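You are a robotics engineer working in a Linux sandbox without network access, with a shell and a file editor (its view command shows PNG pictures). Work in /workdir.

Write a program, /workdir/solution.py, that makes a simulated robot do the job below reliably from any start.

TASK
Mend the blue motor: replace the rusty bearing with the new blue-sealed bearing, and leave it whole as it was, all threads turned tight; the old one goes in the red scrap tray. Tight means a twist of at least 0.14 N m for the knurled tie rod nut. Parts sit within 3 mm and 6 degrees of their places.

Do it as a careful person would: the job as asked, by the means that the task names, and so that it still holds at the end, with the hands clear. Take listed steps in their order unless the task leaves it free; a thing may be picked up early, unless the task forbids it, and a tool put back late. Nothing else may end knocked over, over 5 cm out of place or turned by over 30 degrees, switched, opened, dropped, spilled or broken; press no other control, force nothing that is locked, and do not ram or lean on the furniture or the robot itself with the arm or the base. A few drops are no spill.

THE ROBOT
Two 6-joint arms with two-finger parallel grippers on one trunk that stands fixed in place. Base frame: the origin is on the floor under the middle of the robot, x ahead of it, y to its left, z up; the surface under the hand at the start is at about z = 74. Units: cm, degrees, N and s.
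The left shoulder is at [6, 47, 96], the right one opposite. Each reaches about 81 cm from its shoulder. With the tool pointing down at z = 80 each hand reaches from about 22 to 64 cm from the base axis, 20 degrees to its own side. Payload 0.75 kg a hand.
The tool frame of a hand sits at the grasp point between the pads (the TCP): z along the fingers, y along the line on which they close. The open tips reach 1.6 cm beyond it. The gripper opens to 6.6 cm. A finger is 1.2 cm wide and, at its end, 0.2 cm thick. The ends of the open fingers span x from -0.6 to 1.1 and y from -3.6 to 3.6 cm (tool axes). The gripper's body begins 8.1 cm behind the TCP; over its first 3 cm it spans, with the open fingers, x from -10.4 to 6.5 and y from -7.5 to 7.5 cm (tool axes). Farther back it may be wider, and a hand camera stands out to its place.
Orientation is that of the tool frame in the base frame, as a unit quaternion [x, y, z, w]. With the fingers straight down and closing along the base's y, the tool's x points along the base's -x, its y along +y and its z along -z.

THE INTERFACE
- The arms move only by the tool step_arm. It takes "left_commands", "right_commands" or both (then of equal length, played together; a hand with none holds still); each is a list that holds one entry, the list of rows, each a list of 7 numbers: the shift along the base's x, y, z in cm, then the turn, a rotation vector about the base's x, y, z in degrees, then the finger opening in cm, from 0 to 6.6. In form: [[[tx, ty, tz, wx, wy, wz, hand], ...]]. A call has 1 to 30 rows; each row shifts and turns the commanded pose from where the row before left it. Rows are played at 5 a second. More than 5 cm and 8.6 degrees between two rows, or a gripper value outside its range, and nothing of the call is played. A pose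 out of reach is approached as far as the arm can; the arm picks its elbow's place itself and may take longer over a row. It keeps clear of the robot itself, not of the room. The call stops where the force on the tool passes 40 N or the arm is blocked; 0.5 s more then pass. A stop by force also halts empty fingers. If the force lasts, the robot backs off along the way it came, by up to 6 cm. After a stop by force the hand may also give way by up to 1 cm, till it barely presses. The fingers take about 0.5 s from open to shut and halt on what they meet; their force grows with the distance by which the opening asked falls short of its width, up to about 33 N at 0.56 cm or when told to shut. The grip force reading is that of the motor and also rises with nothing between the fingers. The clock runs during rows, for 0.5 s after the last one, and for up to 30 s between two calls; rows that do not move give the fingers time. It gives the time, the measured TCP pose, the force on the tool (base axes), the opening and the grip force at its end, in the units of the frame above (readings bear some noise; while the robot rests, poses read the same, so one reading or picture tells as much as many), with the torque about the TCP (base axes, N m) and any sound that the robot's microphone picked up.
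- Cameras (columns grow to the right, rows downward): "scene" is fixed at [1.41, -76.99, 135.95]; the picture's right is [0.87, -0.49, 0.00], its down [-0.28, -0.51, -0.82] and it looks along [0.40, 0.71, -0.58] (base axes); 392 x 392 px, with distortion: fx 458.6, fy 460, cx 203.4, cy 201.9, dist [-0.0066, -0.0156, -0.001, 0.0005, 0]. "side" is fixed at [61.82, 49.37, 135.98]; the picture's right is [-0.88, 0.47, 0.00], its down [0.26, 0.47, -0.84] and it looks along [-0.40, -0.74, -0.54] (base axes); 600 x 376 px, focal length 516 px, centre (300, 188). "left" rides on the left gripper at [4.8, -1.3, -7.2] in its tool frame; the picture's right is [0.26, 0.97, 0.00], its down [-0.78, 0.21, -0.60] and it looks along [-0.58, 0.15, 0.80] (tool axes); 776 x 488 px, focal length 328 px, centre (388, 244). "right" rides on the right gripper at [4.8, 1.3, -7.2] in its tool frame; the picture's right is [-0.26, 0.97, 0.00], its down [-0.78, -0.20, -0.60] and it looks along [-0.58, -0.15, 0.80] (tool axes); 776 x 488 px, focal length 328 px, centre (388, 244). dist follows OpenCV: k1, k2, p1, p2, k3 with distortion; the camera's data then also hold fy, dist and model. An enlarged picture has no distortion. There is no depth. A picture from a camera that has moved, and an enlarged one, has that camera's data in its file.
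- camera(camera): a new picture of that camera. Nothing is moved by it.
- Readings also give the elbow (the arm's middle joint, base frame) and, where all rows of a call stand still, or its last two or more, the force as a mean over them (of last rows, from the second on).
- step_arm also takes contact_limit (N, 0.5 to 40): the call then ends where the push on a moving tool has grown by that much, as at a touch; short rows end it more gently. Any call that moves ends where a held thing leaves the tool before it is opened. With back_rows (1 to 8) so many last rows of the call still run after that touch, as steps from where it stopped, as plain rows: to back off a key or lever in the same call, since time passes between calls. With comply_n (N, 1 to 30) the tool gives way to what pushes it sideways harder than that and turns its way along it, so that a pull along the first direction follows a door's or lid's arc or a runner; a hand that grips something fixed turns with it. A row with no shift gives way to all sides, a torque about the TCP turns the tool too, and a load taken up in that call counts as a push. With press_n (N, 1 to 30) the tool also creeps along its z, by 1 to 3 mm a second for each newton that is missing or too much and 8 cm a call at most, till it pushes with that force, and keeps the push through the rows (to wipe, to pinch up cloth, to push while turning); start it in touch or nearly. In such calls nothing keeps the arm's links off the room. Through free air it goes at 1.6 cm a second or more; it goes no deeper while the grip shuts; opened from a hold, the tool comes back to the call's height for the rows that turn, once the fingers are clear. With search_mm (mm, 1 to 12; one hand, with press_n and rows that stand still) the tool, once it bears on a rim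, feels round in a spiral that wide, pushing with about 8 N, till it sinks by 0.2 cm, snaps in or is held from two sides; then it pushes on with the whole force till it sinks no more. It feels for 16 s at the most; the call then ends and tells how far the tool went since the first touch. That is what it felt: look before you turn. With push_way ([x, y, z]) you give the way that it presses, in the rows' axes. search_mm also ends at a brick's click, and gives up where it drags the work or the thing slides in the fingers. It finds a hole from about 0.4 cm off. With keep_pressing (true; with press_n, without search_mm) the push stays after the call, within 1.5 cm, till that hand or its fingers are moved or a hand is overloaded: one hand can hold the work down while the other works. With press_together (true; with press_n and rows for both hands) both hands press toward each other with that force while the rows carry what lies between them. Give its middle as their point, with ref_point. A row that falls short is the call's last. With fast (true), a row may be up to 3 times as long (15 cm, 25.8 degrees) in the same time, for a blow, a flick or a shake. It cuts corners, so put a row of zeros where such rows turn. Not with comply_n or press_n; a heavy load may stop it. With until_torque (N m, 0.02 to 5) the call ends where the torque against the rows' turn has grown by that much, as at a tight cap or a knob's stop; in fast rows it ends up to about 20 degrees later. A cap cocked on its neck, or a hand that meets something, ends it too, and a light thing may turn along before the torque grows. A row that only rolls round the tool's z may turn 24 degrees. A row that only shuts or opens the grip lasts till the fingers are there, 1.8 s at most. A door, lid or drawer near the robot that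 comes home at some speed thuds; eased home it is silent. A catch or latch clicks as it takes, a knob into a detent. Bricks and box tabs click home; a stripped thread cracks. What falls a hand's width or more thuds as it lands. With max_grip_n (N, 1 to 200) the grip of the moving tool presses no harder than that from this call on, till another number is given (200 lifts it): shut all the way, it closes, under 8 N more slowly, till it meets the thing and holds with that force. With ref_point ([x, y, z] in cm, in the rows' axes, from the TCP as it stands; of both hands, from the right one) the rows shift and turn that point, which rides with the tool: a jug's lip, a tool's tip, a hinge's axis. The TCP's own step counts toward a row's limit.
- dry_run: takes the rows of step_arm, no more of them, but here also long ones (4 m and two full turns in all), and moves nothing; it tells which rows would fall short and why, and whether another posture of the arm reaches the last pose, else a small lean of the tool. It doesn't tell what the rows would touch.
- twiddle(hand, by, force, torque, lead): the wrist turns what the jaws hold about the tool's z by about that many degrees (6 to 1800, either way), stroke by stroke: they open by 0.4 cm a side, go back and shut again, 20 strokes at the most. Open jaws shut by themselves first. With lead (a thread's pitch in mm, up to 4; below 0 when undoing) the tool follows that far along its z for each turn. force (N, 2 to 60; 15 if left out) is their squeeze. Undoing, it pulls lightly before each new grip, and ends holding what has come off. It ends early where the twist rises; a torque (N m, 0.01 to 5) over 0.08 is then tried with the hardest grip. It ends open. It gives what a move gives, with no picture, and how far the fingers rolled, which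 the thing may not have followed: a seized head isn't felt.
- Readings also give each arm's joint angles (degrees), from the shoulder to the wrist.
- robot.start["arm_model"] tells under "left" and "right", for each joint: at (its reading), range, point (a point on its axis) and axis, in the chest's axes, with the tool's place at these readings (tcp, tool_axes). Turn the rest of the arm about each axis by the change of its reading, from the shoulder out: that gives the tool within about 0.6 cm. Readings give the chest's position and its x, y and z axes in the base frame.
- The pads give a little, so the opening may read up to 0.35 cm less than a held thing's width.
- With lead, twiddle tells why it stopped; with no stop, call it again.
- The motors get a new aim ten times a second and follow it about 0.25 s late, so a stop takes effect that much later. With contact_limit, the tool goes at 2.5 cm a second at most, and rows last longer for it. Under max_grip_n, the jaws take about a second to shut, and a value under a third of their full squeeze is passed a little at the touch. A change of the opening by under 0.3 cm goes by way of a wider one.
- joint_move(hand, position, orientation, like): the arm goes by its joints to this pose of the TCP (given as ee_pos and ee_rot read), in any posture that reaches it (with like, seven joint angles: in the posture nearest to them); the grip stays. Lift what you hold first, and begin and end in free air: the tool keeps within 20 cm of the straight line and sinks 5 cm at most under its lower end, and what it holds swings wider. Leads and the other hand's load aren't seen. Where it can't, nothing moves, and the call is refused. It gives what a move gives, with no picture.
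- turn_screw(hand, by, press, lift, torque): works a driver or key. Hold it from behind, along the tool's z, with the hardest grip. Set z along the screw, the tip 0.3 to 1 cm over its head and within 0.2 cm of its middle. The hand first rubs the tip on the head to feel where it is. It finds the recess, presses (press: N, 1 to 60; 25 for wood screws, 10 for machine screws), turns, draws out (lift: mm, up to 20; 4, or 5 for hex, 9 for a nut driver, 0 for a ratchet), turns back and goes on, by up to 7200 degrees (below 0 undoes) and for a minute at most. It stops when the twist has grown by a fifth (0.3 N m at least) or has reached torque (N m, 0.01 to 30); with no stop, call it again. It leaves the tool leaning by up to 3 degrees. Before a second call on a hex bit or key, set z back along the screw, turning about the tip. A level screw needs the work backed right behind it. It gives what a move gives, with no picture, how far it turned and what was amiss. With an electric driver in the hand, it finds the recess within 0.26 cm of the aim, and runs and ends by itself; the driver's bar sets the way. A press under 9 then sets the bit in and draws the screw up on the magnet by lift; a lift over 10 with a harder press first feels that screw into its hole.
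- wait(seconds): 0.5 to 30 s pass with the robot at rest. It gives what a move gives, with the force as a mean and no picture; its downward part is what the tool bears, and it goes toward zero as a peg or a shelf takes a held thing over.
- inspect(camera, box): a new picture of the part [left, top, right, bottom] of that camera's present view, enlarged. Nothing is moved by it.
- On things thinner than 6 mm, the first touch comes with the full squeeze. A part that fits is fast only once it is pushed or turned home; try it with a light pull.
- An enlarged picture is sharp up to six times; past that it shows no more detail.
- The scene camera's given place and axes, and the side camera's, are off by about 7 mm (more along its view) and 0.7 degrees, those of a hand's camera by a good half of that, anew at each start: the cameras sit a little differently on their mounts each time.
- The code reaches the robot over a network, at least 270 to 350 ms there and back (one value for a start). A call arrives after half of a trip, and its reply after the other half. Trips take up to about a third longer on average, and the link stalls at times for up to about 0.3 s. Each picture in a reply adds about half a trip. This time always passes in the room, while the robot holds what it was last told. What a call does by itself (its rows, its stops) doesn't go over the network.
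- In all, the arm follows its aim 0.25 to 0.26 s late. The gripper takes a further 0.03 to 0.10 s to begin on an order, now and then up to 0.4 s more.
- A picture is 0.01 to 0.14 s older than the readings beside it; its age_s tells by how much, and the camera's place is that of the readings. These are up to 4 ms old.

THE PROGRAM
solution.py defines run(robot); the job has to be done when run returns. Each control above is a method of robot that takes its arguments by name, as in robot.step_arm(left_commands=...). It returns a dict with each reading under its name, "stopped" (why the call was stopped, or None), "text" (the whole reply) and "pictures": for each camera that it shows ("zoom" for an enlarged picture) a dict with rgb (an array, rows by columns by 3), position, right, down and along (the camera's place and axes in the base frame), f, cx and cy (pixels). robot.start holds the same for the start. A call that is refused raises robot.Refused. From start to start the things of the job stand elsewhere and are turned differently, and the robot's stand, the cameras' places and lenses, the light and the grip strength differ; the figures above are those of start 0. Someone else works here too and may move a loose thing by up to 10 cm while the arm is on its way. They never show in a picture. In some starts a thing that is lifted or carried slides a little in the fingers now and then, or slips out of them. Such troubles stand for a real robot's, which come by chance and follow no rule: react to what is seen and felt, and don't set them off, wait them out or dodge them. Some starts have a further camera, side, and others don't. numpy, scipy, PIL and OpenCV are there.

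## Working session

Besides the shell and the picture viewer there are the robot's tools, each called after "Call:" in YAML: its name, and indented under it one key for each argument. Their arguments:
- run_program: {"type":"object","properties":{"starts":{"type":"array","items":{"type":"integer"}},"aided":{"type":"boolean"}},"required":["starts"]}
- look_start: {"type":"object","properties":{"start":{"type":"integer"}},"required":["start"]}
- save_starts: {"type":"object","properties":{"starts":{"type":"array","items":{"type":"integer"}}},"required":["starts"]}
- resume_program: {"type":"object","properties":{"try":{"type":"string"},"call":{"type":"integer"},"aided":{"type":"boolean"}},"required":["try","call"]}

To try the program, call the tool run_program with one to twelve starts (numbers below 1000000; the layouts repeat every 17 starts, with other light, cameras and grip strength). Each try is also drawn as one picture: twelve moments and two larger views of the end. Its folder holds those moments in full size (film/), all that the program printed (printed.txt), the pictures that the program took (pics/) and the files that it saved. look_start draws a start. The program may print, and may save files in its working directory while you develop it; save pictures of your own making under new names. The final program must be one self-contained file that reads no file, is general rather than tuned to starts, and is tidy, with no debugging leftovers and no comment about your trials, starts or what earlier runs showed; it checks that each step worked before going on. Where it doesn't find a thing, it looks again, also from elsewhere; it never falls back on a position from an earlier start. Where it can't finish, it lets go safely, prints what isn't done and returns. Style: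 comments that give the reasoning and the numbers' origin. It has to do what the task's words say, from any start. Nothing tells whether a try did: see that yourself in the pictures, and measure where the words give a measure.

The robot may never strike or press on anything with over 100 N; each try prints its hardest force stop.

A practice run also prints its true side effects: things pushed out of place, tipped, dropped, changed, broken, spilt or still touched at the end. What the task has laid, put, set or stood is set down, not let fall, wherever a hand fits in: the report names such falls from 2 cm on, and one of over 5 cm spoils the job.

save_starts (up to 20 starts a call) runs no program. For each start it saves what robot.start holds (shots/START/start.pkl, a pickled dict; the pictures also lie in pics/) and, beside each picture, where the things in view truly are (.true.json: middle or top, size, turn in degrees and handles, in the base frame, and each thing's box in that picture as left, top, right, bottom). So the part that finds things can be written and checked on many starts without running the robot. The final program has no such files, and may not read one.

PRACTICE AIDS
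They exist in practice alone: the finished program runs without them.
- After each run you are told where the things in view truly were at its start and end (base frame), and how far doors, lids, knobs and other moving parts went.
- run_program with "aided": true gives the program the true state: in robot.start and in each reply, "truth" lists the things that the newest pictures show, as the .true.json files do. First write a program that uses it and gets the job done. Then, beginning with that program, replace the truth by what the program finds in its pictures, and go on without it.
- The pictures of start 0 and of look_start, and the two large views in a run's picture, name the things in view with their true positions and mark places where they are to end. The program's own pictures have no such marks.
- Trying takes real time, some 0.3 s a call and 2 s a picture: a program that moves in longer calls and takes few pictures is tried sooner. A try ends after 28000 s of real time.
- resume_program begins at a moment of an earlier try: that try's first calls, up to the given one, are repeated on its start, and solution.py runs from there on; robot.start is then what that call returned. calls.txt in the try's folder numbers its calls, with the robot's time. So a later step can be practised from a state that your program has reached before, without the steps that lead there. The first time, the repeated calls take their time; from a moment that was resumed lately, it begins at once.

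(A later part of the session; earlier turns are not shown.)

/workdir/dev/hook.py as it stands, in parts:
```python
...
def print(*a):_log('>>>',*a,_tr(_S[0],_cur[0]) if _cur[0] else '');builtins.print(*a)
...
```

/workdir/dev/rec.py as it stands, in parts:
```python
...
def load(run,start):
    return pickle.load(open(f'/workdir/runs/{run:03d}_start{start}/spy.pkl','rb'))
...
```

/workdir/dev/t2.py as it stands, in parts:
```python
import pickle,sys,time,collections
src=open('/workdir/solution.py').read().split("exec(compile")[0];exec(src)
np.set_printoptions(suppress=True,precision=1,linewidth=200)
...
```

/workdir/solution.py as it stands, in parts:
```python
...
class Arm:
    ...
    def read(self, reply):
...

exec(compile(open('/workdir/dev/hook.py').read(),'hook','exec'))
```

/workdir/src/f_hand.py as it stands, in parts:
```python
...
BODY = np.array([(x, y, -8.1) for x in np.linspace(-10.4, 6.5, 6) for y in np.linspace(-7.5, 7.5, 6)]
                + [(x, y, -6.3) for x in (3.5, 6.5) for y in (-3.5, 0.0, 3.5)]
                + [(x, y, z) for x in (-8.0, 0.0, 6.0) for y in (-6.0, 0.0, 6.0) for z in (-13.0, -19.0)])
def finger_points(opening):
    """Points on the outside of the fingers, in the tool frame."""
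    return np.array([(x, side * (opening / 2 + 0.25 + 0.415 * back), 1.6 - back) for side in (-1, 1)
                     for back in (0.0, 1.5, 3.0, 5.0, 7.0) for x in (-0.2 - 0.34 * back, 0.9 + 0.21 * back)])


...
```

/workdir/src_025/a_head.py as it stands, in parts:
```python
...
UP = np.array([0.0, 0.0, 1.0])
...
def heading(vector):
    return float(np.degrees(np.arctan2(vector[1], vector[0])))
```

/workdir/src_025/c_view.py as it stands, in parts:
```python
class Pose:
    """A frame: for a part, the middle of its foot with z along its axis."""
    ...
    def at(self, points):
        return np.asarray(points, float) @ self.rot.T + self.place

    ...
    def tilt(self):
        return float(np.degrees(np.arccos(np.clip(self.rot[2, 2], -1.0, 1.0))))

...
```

```bash
cd /workdir && cat > dev/t3.py <<'E'
import pickle,re,collections
src=open('/workdir/solution.py').read().split("exec(compile")[0];exec(src)
np.set_printoptions(suppress=True,precision=1,linewidth=200)
O=sum((pickle.load(open(f'/workdir/runs/028_start{s}/plat.pkl','rb')) for s in(76,73,68)),[])
C=collections.Counter(re.sub(r'-?[\d.]+','#',o[3])[:260] for o in O)
for k,v in C.most_common(5):print(v,k)
print([o[3] for o in O if 'short' in o[3]][:2])
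E
python3 dev/t3.py
```

```text
328 right hand would fall short: row # (row #: the arm would meet the robot's body; short by # cm and # degrees; no clear posture reaches the last pose from here)
223 every row is in reach
143 right hand would fall short: row # (row #: the arm would meet the robot's body; short by # cm and # degrees; no clear posture reaches the last pose from here; it does with the tool turned by [#, #, #] degrees about the base axes)
5 right hand would fall short: row # (row #: the arm would meet the robot's body; short by # cm and # degrees; another posture of the arm reaches the last pose)
3 right hand would fall short: row #, # (row #: joint # at its end (# is at the shoulder); short by # cm and # degrees; no clear posture reaches the last pose from here)
["right hand would fall short: row 2 (row 2: the arm would meet the robot's body; short by 9.4 cm and 0.0 degrees; no clear posture reaches the last pose from here)", "right hand would fall short: row 2 (row 2: the arm would meet the robot's body; short by 9.5 cm and 0.0 degrees; no clear posture reaches the last pose from here)"]
```

```bash
cd /workdir && cat >> dev/t3.py <<'E'
print()
O=[o for o in O if 'body' in o[3] or 'every' in o[3]]
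ok=np.array(['every' in o[3] for o in O])
def pts(o):return Pose(o[0],o[1]).at(np.vstack([finger_points(o[2]),BODY]))
P=np.array([pts(o) for o in O])
best=[]
for e in np.arange(15,22,.25):
  for t in np.arange(79,87,.25):
    for kind in(0,1):
      dx,dz=P[...,0]-e,P[...,2]-t
      g=np.maximum(dx,dz).min(1) if kind==0 else np.where((dx>0)&(dz>0),np.hypot(dx,dz),np.maximum(dx,dz)).min(1)-1.5
      best.append((((g>0)!=ok).sum(),((g>0)&~ok).sum(),e,t,kind))
print(sorted(best)[:6],len(O),ok.sum())
for e,t in((18,82),(19,83),(19,84),(20,84),(19,85)):
    g=np.maximum(P[...,0]-e,P[...,2]-t).min(1);print(e,t,'false ok',((g>-.3)&~ok).sum(),'false no',((g<=-.3)&ok).sum())
low=[(round(o[0][0],1),round(o[2],1),round(heading(np.cross(o[1][:,1],UP))),round(180-Pose(o[0],o[1]).tilt()),o[1][:2,2].round(1).tolist()) for o,k in zip(O,ok) if k and o[0][2]<76 and o[0][0]<22.5]
print(sorted(low)[:16])
E
python3 dev/t3.py | tail -8
```

```text
[(np.int64(29), np.int64(10), np.float64(17.25), np.float64(81.25), 1), (np.int64(33), np.int64(17), np.float64(18.25), np.float64(82.75), 0), (np.int64(34), np.int64(7), np.float64(17.5), np.float64(81.25), 1), (np.int64(35), np.int64(6), np.float64(17.75), np.float64(81.0), 1), (np.int64(35), np.int64(9), np.float64(17.0), np.float64(81.75), 1), (np.int64(35), np.int64(11), np.float64(17.0), np.float64(81.5), 1)] 699 223
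18 82 false ok 121 false no 2
19 83 false ok 8 false no 27
19 84 false ok 4 false no 50
20 84 false ok 0 false no 85
19 85 false ok 2 false no 81
[(np.float64(19.8), np.float64(3.3), -179, 16, [-0.3, -0.0]), (np.float64(20.7), np.float64(3.3), 177, 16, [-0.3, 0.0]), (np.float64(21.1), np.float64(4.2), -175, 36, [-0.6, -0.1]), (np.float64(21.1), np.float64(4.2), 172, 36, [-0.6, 0.1]), (np.float64(21.3), np.float64(5.3), 164, 25, [-0.4, 0.1]), (np.float64(21.6), np.float64(3.3), -175, 25, [-0.4, -0.0]), (np.float64(21.7), np.float64(3.3), -168, 16, [-0.3, -0.1]), (np.float64(21.8), np.float64(3.3), 162, 8, [-0.1, 0.0]), (np.float64(21.9), np.float64(3.3), -3, 25, [-0.4, 0.0]), (np.float64(22.1), np.float64(4.2), 152, 25, [-0.4, 0.2]), (np.float64(22.2), np.float64(5.3), -175, 0, [0.0, 0.0]), (np.float64(22.3), np.float64(3.3), 145, 36, [-0.5, 0.3])]
```

```bash
cd /workdir && wc -l src/*.py && cat dev/mode.txt && cat dev/build.py && cat src/a_head.py src/b_arm.py
```

```text
   39 src/a_head.py
  169 src/b_arm.py
  122 src/c_view.py
  132 src/d_fit.py
  193 src/e_shapes.py
  104 src/f_hand.py
   92 src/g_bench.py
  668 src/h_job.py
 1519 total
plat
import glob,sys,ast
code='\n\n'.join(open(f).read().rstrip('\n')+'\n' for f in sorted(glob.glob('/workdir/src/[a-z]_*.py')))
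if 'clean' not in sys.argv: code+="\n\nexec(compile(open('/workdir/dev/hook.py').read(),'hook','exec'))\n"
ast.parse(code);open('/workdir/solution.py','w').write(code);print(len(code.split('\n')),'lines')
from copy import copy
from dataclasses import dataclass

import cv2
import numpy as np
from scipy.spatial.transform import Rotation

UP = np.array([0.0, 0.0, 1.0])
DOWN = np.diag([-1.0, 1.0, -1.0])   # tool pointing down, closing along the base's y


class Trouble(Exception):
    """A step did not work."""


def turn(vector):
    """Rotation matrix of a rotation vector in degrees."""
    return cv2.Rodrigues(np.radians(np.asarray(vector, float)))[0]


def turn_vector(matrix):
    return Rotation.from_matrix(matrix).as_rotvec(degrees=True)


def norm(vector):
    return float(np.linalg.norm(vector))


def wrap(angle, period=360.0):
    return (angle + period / 2) % period - period / 2


def leaning(yaw, lean):
    """The tool pointing down, then leant about its closing line (camera side down) and turned about the vertical."""
    return turn(UP * yaw) @ turn([0.0, -lean, 0.0]) @ DOWN


def heading(vector):
    return float(np.degrees(np.arctan2(vector[1], vector[0])))
class Chain:
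    """Kinematics of one arm, from the robot's own arm model."""

    def __init__(self, start, side):
        model = start["arm_model"][side]
        chest = np.array(start["chest position"], float)
        self.home = np.array(model["at"], float)[JOINTS]
        self.points = np.array(model["point"], float)[JOINTS] + chest
        axes = np.array(model["axis"], float)[JOINTS]
        self.axes = axes / np.linalg.norm(axes, axis=1)[:, None]
        self.tcp = np.array(model["tcp"], float) + chest
        self.tool = Rotation.from_matrix(np.array(model["tool_axes"], float).T).as_matrix()
        self.shoulder = self.points[1]

    def forward(self, q):
        """Place, orientation and Jacobian (cm and degrees per degree) of the tool."""
        rot, shift, axes, points = np.eye(3), np.zeros(3), [], []
        for axis, point, angle in zip(self.axes, self.points, q - self.home):
            axes.append(rot @ axis)
            points.append(rot @ point + shift)
            step = turn(axis * angle)
            shift = shift + rot @ (point - step @ point)
            rot = rot @ step
        place, axes = rot @ self.tcp + shift, np.array(axes)
        levers = np.cross(axes, place - np.array(points)).T
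        return place, rot @ self.tool, np.vstack([np.radians(levers), axes.T])

    def inverse(self, place, rot, q):
        q = np.array(q, float)
        for _ in range(40):
            now, now_rot, jacobian = self.forward(q)
            miss = np.r_[place - now, turn_vector(rot @ now_rot.T)]
            if np.abs(miss).max() < 1e-3:
                break
            step = np.linalg.solve(jacobian.T @ jacobian + 1e-5 * np.eye(6), jacobian.T @ miss)
            q += step * min(1.0, 12.0 / np.abs(step).max())
            q[2] = max(q[2], STRAIGHTEST_ELBOW)
        return q


JOINTS = [0, 1, 3, 4, 5, 6]   # the third of the seven readings is no joint of this arm
STRAIGHTEST_ELBOW = 6.0
SAG = np.array([0.0, 2.4, 1.3, 0.0, 4.0, 0.0])
FRICTION = np.array([0.14, 0.10, 0.38, 0.12, 0.10, 0.15])
FRICTION_BY_LEVER = np.array([0.0, 1.45, 0.0, 0.0, 0.0, 0.0])
GIVE = np.degrees(1.0 / np.array([65.0, 400.0, 300.0, 15.0, 55.0, 15.0]))
WORTH_MOVING = np.array([0.05, 0.06, 0.08, 0.15, 0.12, 0.25])
LEARNING = np.array([0.3, 0.6, 0.6, 0.3, 0.3, 0.2])


class Arm:
    """One arm: moves that make up for the sag and the friction of its joints."""

    def __init__(self, robot, side):
        self.robot, self.side = robot, side
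        self.chain = Chain(robot.start, side)
        self.lag = {-1: np.zeros(6), 1: np.zeros(6)}
        self.aim, self.opening, self.clicks = None, 6.6, 0
        self.read(robot.start)

    def read(self, reply):
        value = lambda name: np.array(reply[f"{self.side}_{name}"], float)
        self.place = value("ee_pos")
        self.rot = Rotation.from_quat(value("ee_rot")).as_matrix()
        self.joints = value("joint angles")
        self.q = self.chain.inverse(self.place, self.rot, self.joints[JOINTS])
        self.width = float(value("gripper_width"))
        self.force = value("mean force" if f"{self.side}_mean force" in reply else "force")
        self.torque = value("ft_torque")
        self.stopped = reply.get("stopped")
        if self.stopped or any(name.startswith(f"{self.side} hand out of reach") for name in reply):
            self.aim = None
        self.clicks += any(sound in str(reply.get("heard")) for sound in ("click", "snap"))

    def jump(self, place, rot, **options):
        """Go by the joints. This also sets the robot's commanded pose outright."""
        self.aim = (np.round(place, 2), rot)
        self.read(self.robot.joint_move(hand=self.side, position=self.aim[0].tolist(),
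                                        orientation=Rotation.from_matrix(rot).as_quat().tolist(), **options))

    def anchor(self):
        """After a stop the commanded pose isn't known: command the one that holds the arm where it is."""
        try:
            self.jump(*self.aim_for(self.q), like=self.joints.tolist())
        except self.robot.Refused:
            self.aim = None
        return self.aim or self.aim_for(self.q)

    def play(self, poses, **options):
        """Command these (place, orientation, opening) in turn. False if the robot stopped."""
        rows, aims = [], [self.aim or self.anchor()]
        for place, rot, opening in poses:
            shift, spin = place - aims[-1][0], turn_vector(rot @ aims[-1][1].T)
            pure_roll = norm(shift) < 0.01 and norm(np.cross(spin, rot[:, 2])) < 0.05
            parts = int(max(1, np.ceil(norm(shift) / 4.8), np.ceil(norm(spin) / (23.95 if pure_roll else 8.4))))
            for left in range(parts, 0, -1):
                # The robot takes rows in hundredths; left unrounded, its commanded pose drifts off ours.
                old_place, old_rot = aims[-1]
                row = np.round(np.r_[place - old_place, turn_vector(rot @ old_rot.T)] / left, 2)
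                rows.append([*row.tolist(), round(opening, 2)])
                aims.append((old_place + row[:3], turn(row[3:]) @ old_rot))
        self.aim = aims[-1]
        for first in range(0, len(rows), 30):
            batch = rows[first:first + 30]
            self.read(self.robot.step_arm(**{f"{self.side}_commands": [batch]}, **options))
            self.opening = batch[-1][6]
            if self.stopped:
                return False
        return True

    def lead(self, q, way, push=None):
        """How far the joints' aims must lie beyond q for them to get there, moving that way."""
        levers = np.degrees(self.chain.forward(q)[2][:3]) / 100.0
        friction = FRICTION + FRICTION_BY_LEVER * np.abs(levers[2])
        learnt = (self.lag[1] * (1 + way) + self.lag[-1] * (1 - way)) / 2
        lead = SAG * levers[2] + friction * way + learnt
        return lead if push is None else lead + GIVE * (levers.T @ push)

    def aim_for(self, q, way=np.zeros(6), push=None):
        return self.chain.forward(q + self.lead(q, way, push))[:2]

    def glide(self, place, rot=None, pace=2.5, push=None, opening=None, rest=1, learn=False, **options):
        """One straight move, of at most pace cm a row, that ends gently."""
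        place = np.array(place, float)
        rot = self.rot if rot is None else rot
        opening = self.opening if opening is None else opening
        origin, origin_rot, origin_q = self.place, self.rot, self.q
        spin = turn_vector(rot @ origin_rot.T)
        count = int(max(1, np.ceil(norm(place - origin) / pace), np.ceil(norm(spin) / 7.5)))
        shares = np.cumsum([0.5] + [1.0] * (count - 1) + [0.3, 0.2] if count > 1 else [0.6, 0.4]) / count
        shares /= shares[-1]
        poses, q, passed, way = [], origin_q, origin_q, np.zeros(6)
        for share in shares:
            q = self.chain.inverse(origin + share * (place - origin), turn(share * spin) @ origin_rot, q)
            moving = np.abs(q - passed) > WORTH_MOVING
            way, passed = np.where(moving, np.sign(q - passed), way), np.where(moving, q, passed)
            poses.append((*self.aim_for(q, way, push), opening))
        done = self.play(poses + poses[-1:] * rest, **options)
        if done and learn and self.aim and norm(place - self.place) < 1.0:
            for sign in (-1, 1):
                self.lag[sign] = np.clip(self.lag[sign] + LEARNING * (q - self.q) * (way == sign), -0.6, 0.6)
        return done

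    def move(self, place, rot, within=None, **options):
        """A move through free air, corrected until the tool lies within so many cm of the place."""
        far_off = 0
        for _ in range(5 if within else 1):
            if not self.glide(place, rot, learn=bool(within), **options):
                raise Trouble(f"the {self.side} arm was stopped: {self.stopped}")
            miss = norm((self.place - place) * [1.0, 1.0, 0.6])
            if not within or miss < within and norm(turn_vector(rot @ self.rot.T)) < 0.8:
                return
            if miss > 1.0:
                self.aim, far_off = None, far_off + 1
            if far_off > 1:
                raise Trouble(f"the {self.side} arm stays {miss:.1f} cm off its aim")

    def grip(self, opening, rows=3, roll=0.0, pace=23.9, push=None, squeeze=200.0):
        """Open or shut the fingers where the hand stands, then roll."""
        pose = self.aim_for(self.q, push=push)
        self.spin(roll, pace, pose, [(*pose, self.opening)] + [(*pose, opening)] * rows, max_grip_n=squeeze)

    def spin(self, roll, pace=23.9, pose=None, before=(), **options):
        """Roll anticlockwise (seen from above) about the commanded tool axis, so that only the last joint moves."""
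        place, rot = pose or self.aim or self.anchor()
        opening, count = before[-1][2] if before else self.opening, int(np.ceil(abs(roll) / pace))
        poses = [(place, turn(-rot[:, 2] * roll * k / count) @ rot, opening) for k in range(1, count + 1)]
        if not self.play([*before, *poses], **options):
            raise Trouble(f"the {self.side} arm was stopped: {self.stopped}")
```

```bash
cd /workdir && cat src/h_job.py
```

```text
YAWS = np.arange(0.0, 360.0, 15.0)
LEANS = (0.0, 4.0, 8.0, 12.0, 16.0, 20.0, 25.0, 30.0, 36.0, 42.0, -8.0, -16.0)
MOST_LEAN_AT_MOTOR = 25.0
NUT_ROLL, STROKE, NUT_PITCH, NUT_REST = 90.0, 286.0, 0.08, 0.45
THREAD = 2150.0
LOOKOUTS = np.array([(0, 0, 0), (-14, 0, 0), (14, 0, 0), *((x, y, 0) for x in (-12, 12) for y in (-48, -22, 22, 48))])
LEAN_RANGE = (-38.0, 46.0)
TIGHT, WRIST_FRICTION = 0.14, 0.04


def opening_for(shape):
    return shape.width + 1.2


def pecks(shape):
    """Small shifts and turns round a seat, the nearest first."""
    shifts = [np.zeros(3), *circle(shape.play, 0.0, 4), *circle(1.2 * shape.play, 0.0, 4) @ turn(UP * 45.0),
              *circle(2.2 * shape.play, 0.0, 7)]
    spins = [0.0, 0.0, 2.0, -2.0, 0.0] if shape is SHIELD else [0.0]
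    return [(shift, spins[k % len(spins)]) for k, shift in enumerate(shifts)]


class Job:
    def __init__(self, robot):
        self.robot, self.bench = robot, Bench()
        self.hands = [Hand(robot, "left"), Hand(robot, "right")]
        self.worker = None
        self.to_do = ([f"remove the {shape.name}" for shape in (COWL, FAN, NUT, NUT, SHIELD)]
                      + [f"scrap the {OLD_BEARING.name}"]
                      + [f"fit the {shape.name}" for shape in (NEW_BEARING, SHIELD, NUT, NUT, FAN, COWL)])

    # ---- moving about

    def rest(self, hand):
        if hand.resting:
            return
        tool = hand.upright(hand.chain.shoulder * [0.0, 0.75, 0.0] + [28.0, 0.0, 104.0])
        if self.bench.motor:
            self.travel(hand, tool)
        else:
            hand.jump(tool.place, tool.rot)
        hand.resting = True

    def travel(self, hand, tool, opening=None, within=None):
        """Up as far as need be, across, and down to a pose, with the other hand out of the way."""
        hanging, radius = 1.9, 5.0
        if hand.part:
            hull = hand.part.hull(pose=hand.tool @ hand.grasp.inverse())
            hanging, radius = max(hanging, hand.place[2] - hull[:, 2].min()), max(radius, hand.part.shape.radius + 1.0)
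        if min(hand.tool.tilt(), tool.tilt()) < 180.0 - MOST_LEAN_AT_MOTOR - 2.0:
            hanging, radius = max(hanging, 3.0), 18.0
        height = self.bench.clear_height(hand.place, tool.place, hanging, radius, [hand.part])
        if hand.place[2] < height - 0.4:
            hand.go(hand.tool.shifted(UP * (height - hand.place[2])), pace=2.0)
        if hand.tool.rot[:, 2] @ tool.rot[:, 2] < np.cos(np.radians(45.0)):
            hand.go(hand.upright(hand.place, hand.roll(hand.tool)))
        roll = hand.roll(tool) - hand.roll(hand.tool)
        if abs(roll) > 100.0:
            hand.grip(hand.opening, 0, roll, 15.0 if hand.part else 23.9)
        if tool.place[2] < height - 0.4:
            hand.go(tool.shifted(UP * (height - tool.place[2])), opening=opening)
        hand.go(tool, opening=opening, within=within)

    def other(self, hand):
        return self.hands[hand is self.hands[0]]

    def use(self, hand):
        self.rest(self.other(hand))
        return hand

    def nearest_hand(self, place):
        return min(self.hands, key=lambda hand: hand.distance(place) - (hand is self.worker) * 2.0)

    # ---- planning

    def effort(self, hand, part, tool, at_seat):
        """What speaks against holding a part with the tool in this pose; infinite where it can't be done."""
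        bench, shape, table = self.bench, part.shape, self.bench.motor.place[2]
        if at_seat and shape is NUT:
            return abs(hand.roll(tool) - NUT_ROLL) / 30.0
        top = table + SHAFT_TOP + 2.0 + shape.tip + 1.6
        stretches = hand.stretch(tool), hand.stretch(tool.shifted(UP * (top - tool.place[2])))
        if max(stretches) > EASY_REACH or min(stretches) < LEAST_REACH:
            return np.inf
        bend, roll = hand.wrist_angles(tool)
        if abs(roll) > 140.0 or not 12.0 < bend < 115.0:
            return np.inf
        on_top = at_seat or tool.place[2] > table + 10.0 and norm((tool.place - bench.motor.place)[:2]) < 8.0
        bodies = bench.bodies([part, bench.tray], not on_top)
        if on_top and not at_seat:
            bodies += [(bench.motor.place, 2.1, table + 12.0), (bench.motor.place, 0.6, table + SHAFT_TOP)]
        gap = min(bench.gap(tool.at(np.vstack([finger_points(opening_for(shape)), BODY])), bodies), tool.at(BODY)[:, 2].min() - table - 0.8)
        return np.inf if gap < -0.3 else (roll / 90.0) ** 2 + 2.0 * max(0.0, 2.0 - gap) ** 2

    def plan(self, hand, part, goal=None, to_motor=False, pose=None):
        """The best grasp (effort, hand, grasp) that also lets the hand put the part at a goal."""
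        shape, best, seated = part.shape, (np.inf, hand, None), not pose and part.seated()
        for lean in LEANS:
            if abs(lean) / 5.0 > best[0]:
                continue
            if (seated or to_motor) and abs(lean) > (0.0 if shape is NUT else MOST_LEAN_AT_MOTOR):
                continue
            grasps = [shape.grasp(yaw, lean) for yaw in YAWS]
            efforts = abs(lean) / 5.0 + np.array([self.effort(hand, part, (pose or part.pose) @ grasp, seated)
                                                  for grasp in grasps])
            if goal and efforts.min() < best[0]:
                there = np.array([self.effort(hand, part, goal @ grasp, to_motor) for grasp in grasps])
                efforts += np.min([np.roll(there, -int(spin / 15.0)) + extra
                                   for spin, extra in self.spins(shape, to_motor)], axis=0)
            if efforts.min() < best[0]:
                best = (efforts.min(), hand, grasps[np.argmin(efforts)])
        return best

    @staticmethod
    def spins(shape, on_motor):
        """The turns that a part may be put down with, each with what speaks against it."""
        if on_motor and shape.period:
            return [(spin, 6.0 * (spin != 0)) for spin in np.arange(0.0, 360.0, shape.period)]
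        return [(spin, 0.0) for spin in YAWS]

    def best_turn(self, hand, goal, on_motor, next_grasps=()):
        """The effort of putting the held part at a goal, and that goal, turned as suits the hand best."""
        return min(((extra + sum(self.effort(hand, hand.part, goal.spun(spin) @ grasp, on_motor)
                                 for grasp in (hand.grasp, *next_grasps)), goal.spun(spin))
                    for spin, extra in self.spins(hand.part.shape, on_motor)), key=lambda pair: pair[0])

    def free_spot(self, hand, taker, goal=None, to_motor=False, next_grasps=()):
        """A bare place on the table for the held part, from which the taker can fetch it and put it at a goal."""
        bench, part = self.bench, hand.part
        room = max(part.shape.radius, 4.5) + 2.5
        other = self.other(hand)
        fallen = [each.pose.place for each in bench.parts if each.fallen and each.pose and each is not part]

        def drawback(place):
            crowding = sum(max(0.0, room + radius - norm((place - foot)[:2])) for foot, radius, _ in bench.bodies([part]))
            crowding += sum(max(0.0, 18.0 - norm(place - each)) for each in (bench.motor.place, *fallen))
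            crowding += max(0.0, 24.0 - place[0])
            far = sum(max(0.0, each.distance(place) - 52.0) for each in (hand, taker))
            near = max(0.0, 31.0 - hand.distance(place))
            in_the_way = max(0.0, 72.0 - other.distance(place)) * (taker is hand)
            return norm(place - bench.motor.place) + 6.0 * crowding + 1.5 * (far + near) + in_the_way

        best = (np.inf, None)
        for place in sorted(grid(bench.motor.place, [32, 36, 0], 2.0), key=drawback)[:500]:
            if drawback(place) > best[0]:
                break
            if bench.bare(place, part.shape.radius + 1.5):
                effort, pose = self.best_turn(hand, Pose(place), False, next_grasps)
                if taker is not hand and effort + drawback(place) < best[0]:
                    effort += self.plan(taker, part, goal, to_motor, pose)[0]
                if effort + drawback(place) < best[0]:
                    best = (effort + drawback(place), pose)
        if not best[1]:
            raise Trouble(f"there is no room for the {part.shape.name}")
        return best[1]

    # ---- looking

    def fixed_views(self):
        return [View(self.robot.camera(camera=name)["pictures"][name])
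                for name in ("scene", "side") if name in self.robot.start["pictures"]]

    def overviews(self, hand, place):
        """Pictures all round, from high over a place or as near it as the hand gets."""
        outward = (place - hand.chain.shoulder) * [1.0, 1.0, 0.0]
        place = place * [1.0, 1.0, 0.0] + outward * (np.clip(norm(outward), 32.0, 50.0) / norm(outward) - 1.0) + UP * 103.0
        for roll in (0.0, 120.0, -120.0):
            self.travel(self.use(hand), hand.upright(place, roll), opening=6.6)
            yield hand.view()

    def examine(self, hand, part, reach, spin_doubt=180.0):
        """Measure a resting part within reach of where it is thought to be, and level the hand by it."""
        if part.fallen:
            return self.examine_fallen(hand, part, reach)
        shape, view = part.shape, hand.view(part.hull(reach))
        if hand.part:
            view.cover(hand.part.hull(0.3, hand.tool @ hand.grasp.inverse()))
        shaft = [(0.6, 0.0, self.bench.motor.place[2] + SHAFT_TOP - part.pose.place[2])]
        solids = shaft if part.on_motor and shape in (SHIELD, *BEARINGS) else []
        found = spot([view], shape, grid(part.pose.place, [reach, reach, 0.0], scan_step(shape))).place
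        ray = (found - view.place) / norm(found - view.place)
        places = [part.pose.place, found, found + 0.8 * ray, found - 0.8 * ray, *found + circle(0.45, 0.0, 4)]
        levels = 0.0 if solids and shape.radius < 2.0 else shape.levels
        doubt = np.hypot(hand.slant(hand.place)[1], 1.0) if levels else 0.5
        pose = best_fit(fit_shape(view, shape, Pose(place, part.pose.rot), doubt, spin_doubt, solids) for place in places)
        if pose.quality < SEEN or pose.tilt() > 2.0 * doubt + 1.5:
            return False
        part.pose = hand.level(pose, levels)
        return True

    def examine_fallen(self, hand, part, reach):
        """Measure a part that may lie any way round."""
        shape, step = part.shape, scan_step(part.shape)
        middle, depth = shape.middle(part.pose), 2.0 if part.on_motor else 0.5
        view = hand.view(middle + grid(0.0, np.ones(3), 1.0) * (shape.radius + np.array([reach, reach, depth])))
        twins = [twin for twin in self.bench.parts if twin.shape is shape and twin is not part and twin.pose]
        for twin in twins:
            view.cover(twin.hull(0.5))
        if shape.radius < 2.0:
            foot = UP * shape.height / 2
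            middle, reach = spot([view], shape, grid(middle - foot, [reach, reach, 0.0], step)).place + foot, 1.0
        flat = shape is NUT and not part.on_motor
        tilts = NUT_TILTS if flat else ANY_TILTS + NUT_TILTS[1:] * (shape is NUT)
        pose = fit_fallen(view, shape, grid(middle, [reach, reach, depth], step), tilts, 2.0 if flat else 10.0)
        if pose.quality < SURE or any(norm(pose.place - twin.pose.place) < 1.5 for twin in twins):
            return False
        part.pose = pose.spun_toward(part.pose, shape.period)
        return True

    def bearing_seat(self, hand, guess):
        """The bearing's place on the shaft, from the ring of copper windings round it."""
        stator = Part(STATOR, guess)
        if not self.examine(hand, stator, 2.5):
            raise Trouble("the open motor isn't seen")
        return stator.pose

    def sighting(self, part, views):
        """Where a part that lies on the table shows in these pictures."""
        shape = part.shape
        places = grid(np.array([48.0, 0.0, self.bench.motor.place[2]]), [30.0, 85.0, 0.0], scan_step(shape))
        places = places[np.linalg.norm((places - views[-1].place)[:, :2], axis=1) < 55.0]
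        pose = spot([self.bench.mask(view, part) for view in views], shape, places)
        return pose if pose.quality > 0.45 else None

    def recognise(self, hand, view, part, last):
        """Try the likely places of a lost part: its seat, elsewhere on the motor, where it shows on the table."""
        motor, seen = self.bench.motor.place, self.sighting(part, [view])
        if part.shape is TRAY:
            part.pose = seen
            return bool(seen)
        guesses = [(Pose(seen.place, last.upright().rot), False, True, 2.0)] if seen else []
        if part.seat and norm((hand.place - motor)[:2]) < 16.0:
            top = Pose([*motor[:2], part.seat.place[2]], last.upright().rot)
            guesses = [(part.seat, True, False, 0.6), (top, True, True, 6.0)] + guesses
        for guess, on_motor, fallen, reach in guesses:
            trial = copy(part)
            trial.pose, trial.on_motor, trial.fallen = guess, on_motor, fallen
            if self.examine(hand, trial, reach) and trial.pose.quality > SURE:
                part.pose, part.on_motor, part.fallen = trial.pose, on_motor, fallen
                return True
        return False

    def search(self, part):
        """Look for a part that has fallen or been moved: round where it was last, then all over the bench."""
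        last = part.last = part.pose or part.last or self.bench.motor
        part.pose, part.started = None, False
        for place in [last.place, *sorted(self.bench.motor.place + LOOKOUTS, key=lambda place: norm(place - last.place))]:
            hand = self.nearest_hand(place)
            if any(self.recognise(hand, view, part, last) for view in self.overviews(hand, place)):
                return
        raise Trouble(f"the {part.shape.name} is nowhere to be seen")

    def survey(self):
        """Find the motor, the leaflet, the tray and the new bearing. Gives the cowl."""
        bench = self.bench
        for hand in self.hands:
            self.rest(hand)
            if hand.camera.quality < 0.8:
                picture = self.robot.camera(camera=hand.side)["pictures"][hand.side]
                hand.camera = max(hand.camera, find_camera(picture, hand.stated_camera, hand.width),
                                  key=lambda pose: pose.quality)
        fixed = self.fixed_views()
        views = fixed + [View(picture) for picture in self.robot.start["pictures"].values()]
        bench.motor = spot(views, MOTOR, grid(np.array([42.0, 0.0, TABLE]), [22.0, 40.0, 0.0], 1.0))
        hand = self.worker = min(self.hands, key=lambda hand: hand.distance(bench.motor.place + [0.0, 4.0, 0.0]))
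        cowl = self.add(COWL, bench.motor.shifted(UP * 9.6))
        for shift in (np.zeros(3), *circle(7.0, 0.0, 4)):
            cowl.pose = bench.motor.shifted(shift + UP * 9.6)
            self.travel(hand, cowl.pose @ self.plan(hand, cowl)[2] @ Pose([2.0, 0.0, -10.0]))
            if self.examine(hand, cowl, 9.0):
                break
        else:
            raise Trouble("the motor is nowhere to be seen")
< truncated lines 274-358 >
...ghbour] > 9.0:
            raise Trouble(f"no hand gets at the {part.shape.name}")
        part.fallen = True
        hand = self.fetch(neighbour, self.hands)
        self.set_down(hand, self.free_spot(hand, hand))

    def lift(self, hand):
        part = hand.part
        way = UP if part.shape is NUT or not part.on_motor else part.pose.rot[:, 2]
        tool = (part.pose @ hand.grasp).shifted(way * (part.shape.entry + 0.8 if part.on_motor else 1.5))
        hand.go(tool, pace=0.7)
        if hand.place[2] < tool.place[2] - 1.2:
            raise Trouble(f"the {part.shape.name} didn't come along")
        part.on_motor = part.fallen = False

    def sink(self, hand, tool, lowest, step):
        """Lower the tool in steps toward a height over this pose till something holds it up. Gives its height."""
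        height = hand.place[2] - tool.place[2]
        for aim in np.linspace(height, lowest, max(1, int(np.ceil((height - lowest) / step))) + 1)[1:]:
            hand.go(tool.shifted(UP * aim), pace=0.5)
            height = hand.place[2] - tool.place[2]
            if height > aim + 0.25 and hand.force[2] > 4.5 or height > aim + 0.7:
                break
        return height

    def release(self, hand, part, pose):
        hand.grip(opening_for(part.shape))
        part.pose, hand.part = pose, None
        hand.go(hand.tool.shifted(UP * (part.shape.height - part.shape.tip + 1.2)), pace=1.2)

    def set_down(self, hand, goal):
        tool = goal @ hand.grasp
        self.travel(hand, tool.shifted(UP * 1.3), within=0.3)
        self.release(hand, hand.part, goal.shifted(UP * self.sink(hand, tool, -1.3, 0.35)))

    def measure_hold(self, hand):
        """See how the part sits in the fingers; it may have slid down or swung about the pads."""
        part, held = hand.part, hand.grasp.inverse()
        view = hand.view(part.hull(0.6, hand.tool @ held))
        pivot = Pose([part.shape.bite, 0.0, 1.1])
        guesses = (hand.tool @ pivot @ Pose([0.0, 0.0, slide], turn([0.0, swing, 0.0])) @ pivot.inverse() @ held
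                   for swing in (0.0, 5.0, -5.0, 11.0, -11.0, 18.0, -18.0, 27.0, -27.0) for slide in (0.0, 0.4, 0.8))
        best = best_fit(fit_shape(view, part.shape, guess, 3.0, 10.0) for guess in guesses)
        if best.quality < SEEN:
            raise Trouble(f"the {part.shape.name} isn't seen in the fingers")
        hand.grasp = best.inverse() @ hand.tool
        return best

    def remove(self, part):
        """Take a part off the motor and set it on the table."""
        self.locate(part)
        if part.on_motor:
            hand = self.fetch(part, [part.hand])
            self.set_down(hand, self.free_spot(hand, hand))
            if not self.examine(hand, part, 1.5, 20.0):
                self.search(part)
                self.remove(part)

    def look_at_tray(self, hand):
        """Find the tray under the hand. False if it isn't where it was thought to be."""
        tray = self.bench.tray
        planned = tray.pose.place
        seen = spot([hand.view()], TRAY, grid(planned, [14.0, 14.0, 0.0], 0.4))
        if seen.quality > 0.35:
            tray.pose = seen
        return seen.quality > 0.5 and norm(seen.place - planned) < 3.0

    def scrap(self, part):
        """Set a part down in the middle of the tray."""
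        tray = self.bench.tray
        hand = self.fetch(part, self.hands, tray.pose.shifted(UP * 0.4))
        for _ in range(4):
            effort, goal = self.best_turn(hand, tray.pose.shifted(UP * 0.4), False)
            if effort == np.inf:
                raise Trouble("this hand doesn't get at the scrap tray")
            lookout = goal @ hand.grasp @ Pose([-2.0, 0.0, -12.0])
            self.travel(hand, lookout)
            if self.look_at_tray(hand):
                break
        else:
            self.search(tray)
            raise Trouble("the scrap tray isn't where it was")
        self.set_down(hand, self.best_turn(hand, tray.pose.shifted(UP * 0.4), False)[1])
        self.examine(hand, part, 1.0)
        hand.go(lookout)
        self.look_at_tray(hand)
        if np.any(np.abs(tray.pose.inverse().at(part.pose.place)[:2]) > [6.0, 5.0]):
            raise Trouble("it doesn't lie in the tray")

    def insert(self, hand):
        """Lower the held part onto its seat, feeling round for the way in where it stands on something."""
        part, shape = hand.part, hand.part.shape
        goal = self.best_turn(hand, part.seat, True)[1]
        rest = NUT_REST if shape is NUT else 0.0
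        self.travel(hand, (goal @ hand.grasp).shifted(UP * (shape.entry + 1.0)))
        if not part.hand:
            goal = part.seat = self.bearing_seat(hand, goal)
        for shift, spin in pecks(shape):
            self.measure_hold(hand)
            tool = goal.shifted(shift).spun(spin) @ hand.grasp
            if 180.0 - tool.tilt() > MOST_LEAN_AT_MOTOR + 5.0:
                raise Trouble("it has swung too far in the fingers")
            hand.go(tool.shifted(UP * min(hand.place[2] - tool.place[2], shape.entry + 1.0)), within=0.4 * shape.play)
            clicks = hand.clicks
            height = self.sink(hand, tool, rest - 0.3, 0.3 if shape is NUT else 0.45)
            for push in (8.0, 16.0, 24.0):
                if shape.clicks and height < 1.0 and hand.clicks == clicks:
                    hand.go(tool.shifted(-0.1 * UP), push=-push * UP, rest=2)
            pose = self.measure_hold(hand)
            if pose.place[2] - goal.place[2] < rest + 0.3 and pose.tilt() < 5.0:
                return pose
            hand.go(hand.tool.shifted(UP * 1.2), pace=0.6)
        raise Trouble(f"the {shape.name} doesn't go on")

    def fit(self, part):
        hand = part.hand
        part.started = part.started and self.approach(hand, part, self.plan(hand, part)[2])
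        if not part.started:
            hand = self.fetch(part, [part.hand] if part.hand else self.hands, part.seat, True)
            part.pose, part.on_motor = self.insert(hand), True
        if part.shape is NUT:
            self.screw_on(hand, part)
        self.release(hand, part, part.pose)
        if not self.examine(hand, part, 0.8, 8.0):
            raise Trouble(f"the {part.shape.name} isn't seen on the motor")
        miss = part.seat.inverse() @ part.pose
        if norm(miss.place[:2]) > 0.6 or abs(miss.place[2]) > 0.3:
            raise Trouble(f"the {part.shape.name} is {norm(miss.place):.2f} cm off its seat")

    # ---- nuts

    def stroke(self, hand, nut, way, angle, **options):
        """Open, roll back, centre the fingers on the nut, shut, and turn it anticlockwise (way 1) or clockwise."""
        hand.part, roll = None, -way * STROKE / 2
        hand.grip(opening_for(NUT) - 0.1, 2, roll - hand.roll(hand.tool))
        nut.pose = nut.seat.shifted(UP * np.clip(NUT_PITCH * nut.undone / 360.0, 0.0, NUT_REST))
        hand.go(Pose(nut.pose.place) @ NUT.grasp(hand.azimuth(nut.pose.place) + roll, 0.0), within=0.15)
        nut.undone += min(0.0, way * angle)
        hand.grip(0.0, 4, way * angle, **options)
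        if not hand.holds(NUT):
            raise Trouble("the fingers lost the nut")
        nut.undone += max(0.0, way * angle)

    def unscrew(self, hand, nut):
        """Turn the nut off the whole thread and keep hold of it."""
        self.stroke(hand, nut, 1, STROKE)
        while nut.undone < THREAD + 100.0:
            self.stroke(hand, nut, 1, STROKE)
        hand.part, hand.grasp = nut, Pose(nut.pose.place).inverse() @ hand.tool
        nut.pose = Pose(nut.pose.place)

    def screw_on(self, hand, nut):
        """Long strokes while the seat is sure to be far, then short steps till the twist is there."""
        if not nut.started:
            nut.undone, nut.started, nut.free = THREAD, True, False
        while nut.undone > STROKE + 100.0:
            self.stroke(hand, nut, -1, STROKE, push=-6.0 * UP * (nut.undone > THREAD - 2 * STROKE), squeeze=12.0)
        seated = False
        for _ in range(9):
            self.stroke(hand, nut, -1, 0.0)
            for _ in range(11):
                hand.spin(-14.0 if seated else -23.9)
                nut.undone = max(0.0, nut.undone - 23.9)
                if hand.torque[2] > TIGHT - 0.02:
                    break
            if seated and hand.torque[2] >= TIGHT + WRIST_FRICTION and hand.holds(NUT):
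                return
            seated = hand.torque[2] > TIGHT - 0.02
        nut.started = False
        raise Trouble("the nut doesn't get tight")

    def locate(self, part):
        """See to it that a part's place is known, and that a nut stands upright."""
        for _ in range(10):
            if not part.pose:
                self.search(part)
            if part.shape is not NUT or part.pose.tilt() < ASKEW:
                return
            self.upend(part)
        raise Trouble("the nut can't be stood up")

    def upending_grasps(self, nut):
        """Grasps on a fallen nut, as (drawback, tool, the tool's lean at putting it down, whether it then stands)."""
        axis = nut.pose.rot[:, 2]
        frame = turn(UP * heading(axis)) @ turn([0.0, nut.pose.tilt(), 0.0])
        for lean in np.arange(-180.0, 180.0, 3.0):
            for stage, (tilt, leeway) in enumerate(((0.0, 13.0), (80.0, 32.0), (180.0, 0.0))):
                wanted = lean - np.copysign(tilt, lean)
                put_lean = np.clip(wanted, *LEAN_RANGE)
                if abs(wanted - put_lean) <= leeway:
                    break
            for rot in (frame @ leaning(yaw, lean) for yaw in YAWS):
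                if rot[2, 2] < -0.62 and abs(rot[2, 1]) < 0.55:
                    drawback = 20.0 * (stage + abs(rot[2, 1])) + abs(wanted - put_lean) / 3.0 + abs(put_lean) / 30.0
                    yield drawback, Pose(nut.pose.at(1.5 * UP) - rot @ PAD, rot), put_lean, stage == 0
        if abs(axis[2]) < 0.5:
            for rot in (leaning(heading(axis) + side, lean) for side in (-90.0, 90.0) for lean in range(-48, 49, 6)):
                yield 26.0, Pose(NUT.middle(nut.pose) - rot @ PAD, rot), 0.0, False

    def upend(self, nut):
        """Take a fallen nut with the hand leant one way and put it down with the hand leant the other."""
        floor, plans = nut.pose.at(nut_hull())[:, 2].min(), []
        for drawback, tool, lean, stands in self.upending_grasps(nut):
            tool = tool.shifted(UP * max(0.0, floor + 0.2 - tool.at(finger_points(NUT.width + 0.6))[:, 2].min()))
            plans += [(drawback + self.effort(hand, nut, tool, False) + (180.0 - tool.tilt()) / 30.0,
                       hand, nut.pose.inverse() @ tool, lean, stands) for hand in self.hands]
        effort, hand, grasp, lean, stands = min(plans, key=lambda plan: plan[0])
        if effort == np.inf:
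            return self.make_room(nut)
        if not self.approach(hand, nut, grasp):
            return
        self.close(hand, nut, grasp)
        self.lift(hand)
        tool = Pose(-leaning(0.0, lean) @ PAD, leaning(0.0, lean))
        lie = tool @ grasp.inverse()
        rise = -UP * lie.at(nut_hull())[:, 2].min()
        hand.grasp = tool.shifted(rise)
        next_grasps = [] if stands else [NUT.grasp(wrap(heading(lie.rot[:, 2]), 180.0), lean) for lean in LEAN_RANGE]
        self.set_down(hand, self.free_spot(hand, hand, next_grasps=next_grasps))
        nut.pose, nut.fallen = nut.pose @ lie.shifted(rise), True
        if not self.examine(hand, nut, 2.0):
            self.search(nut)

    # ---- the job

    def let_go(self, hand):
        """After a mishap: set down what the hand still holds, or open it, and get clear."""
        part = hand.part
        if part and not hand.holds(part.shape):
            part.last, part.pose = Pose(hand.place, part.pose.rot), None
        elif part and (not part.on_motor or hand.place[2] > (part.pose @ hand.grasp).place[2] + 1.0):
            self.set_down(hand, self.free_spot(hand, hand))
            part.on_motor, part.fallen = False, True
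        hand.part = None
        hand.grip(hand.opening or min(6.6, hand.width + 1.2))
        hand.go(hand.tool.shifted(UP * max(4.0, 99.0 - hand.place[2])), pace=1.5)

    def persist(self, step, part):
        """Do a step, and begin it anew where something goes wrong."""
        name = f"{step.__name__} the {part.shape.name}"
        for attempt in range(6):
            try:
                for hand in self.hands:
                    if attempt and not hand.resting:
                        self.let_go(hand)
                step(part)
                self.to_do.remove(name)
                return
            except (Trouble, self.robot.Refused) as trouble:
                print(f"Trying to {name}: {trouble}")
        raise Trouble(f"can't {name}")

    def look_at_shield(self, hand, shield):
        for _ in range(3):
            self.travel(self.use(hand), shield.pose @ self.plan(hand, shield)[2] @ Pose([0.0, 0.0, -8.0]), 6.6)
            if self.examine(hand, shield, 2.5):
                return
        raise Trouble("the end shield isn't seen")

    def work(self):
        bench = self.bench
        cowl = self.survey()
        cowl.hand = self.worker
        self.persist(self.remove, cowl)
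        bench.motor = Pose(cowl.seat.place - UP * 9.6)
        fan = self.add(FAN, bench.motor.shifted(UP * 12.9))
        fan.hand = self.worker
        self.persist(self.remove, fan)
        shield = self.add(SHIELD, bench.motor.shifted(UP * 10.0))
        nuts = []
        self.look_at_shield(self.worker, shield)
        for x in (-4.5, 4.5):
            nuts.append(self.add(NUT, shield.pose @ Pose([x, 0.0, 0.6])))
        nuts.sort(key=lambda nut: self.worker.distance(nut.pose.place))
        for nut in nuts:
            nut.hand = self.nearest_hand(nut.pose.place)
            if nut.hand is not self.worker:
                self.look_at_shield(nut.hand, shield)
            self.persist(self.remove, nut)
        shield.hand = self.worker
        self.persist(self.remove, shield)
        old = self.add(OLD_BEARING, shield.seat.shifted(UP * 0.4))
        try:
            self.persist(self.scrap, old)
        except Trouble:
            if old.pose and old.on_motor:
                raise
            self.withdraw()
        bench.new.seat = shield.seat.shifted(UP * 0.4)
        for part in (bench.new, shield, *reversed(nuts), fan, cowl):
            self.persist(self.fit, part)

    def withdraw(self):
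        """Leave both hands empty and clear of the work."""
        for hand in self.hands * 3:
            try:
                if not hand.resting:
                    self.let_go(hand)
                    self.rest(hand)
            except (Trouble, self.robot.Refused) as trouble:
                print(f"Trying to withdraw the {hand.side} hand: {trouble}")


def run(robot):
    job = Job(robot)
    try:
        job.work()
    except (Trouble, robot.Refused) as trouble:
        print(f"Giving up: {trouble}")
    job.withdraw()
    print(f"Not done: {', '.join(job.to_do)}." if job.to_do else "The motor is mended.")
```

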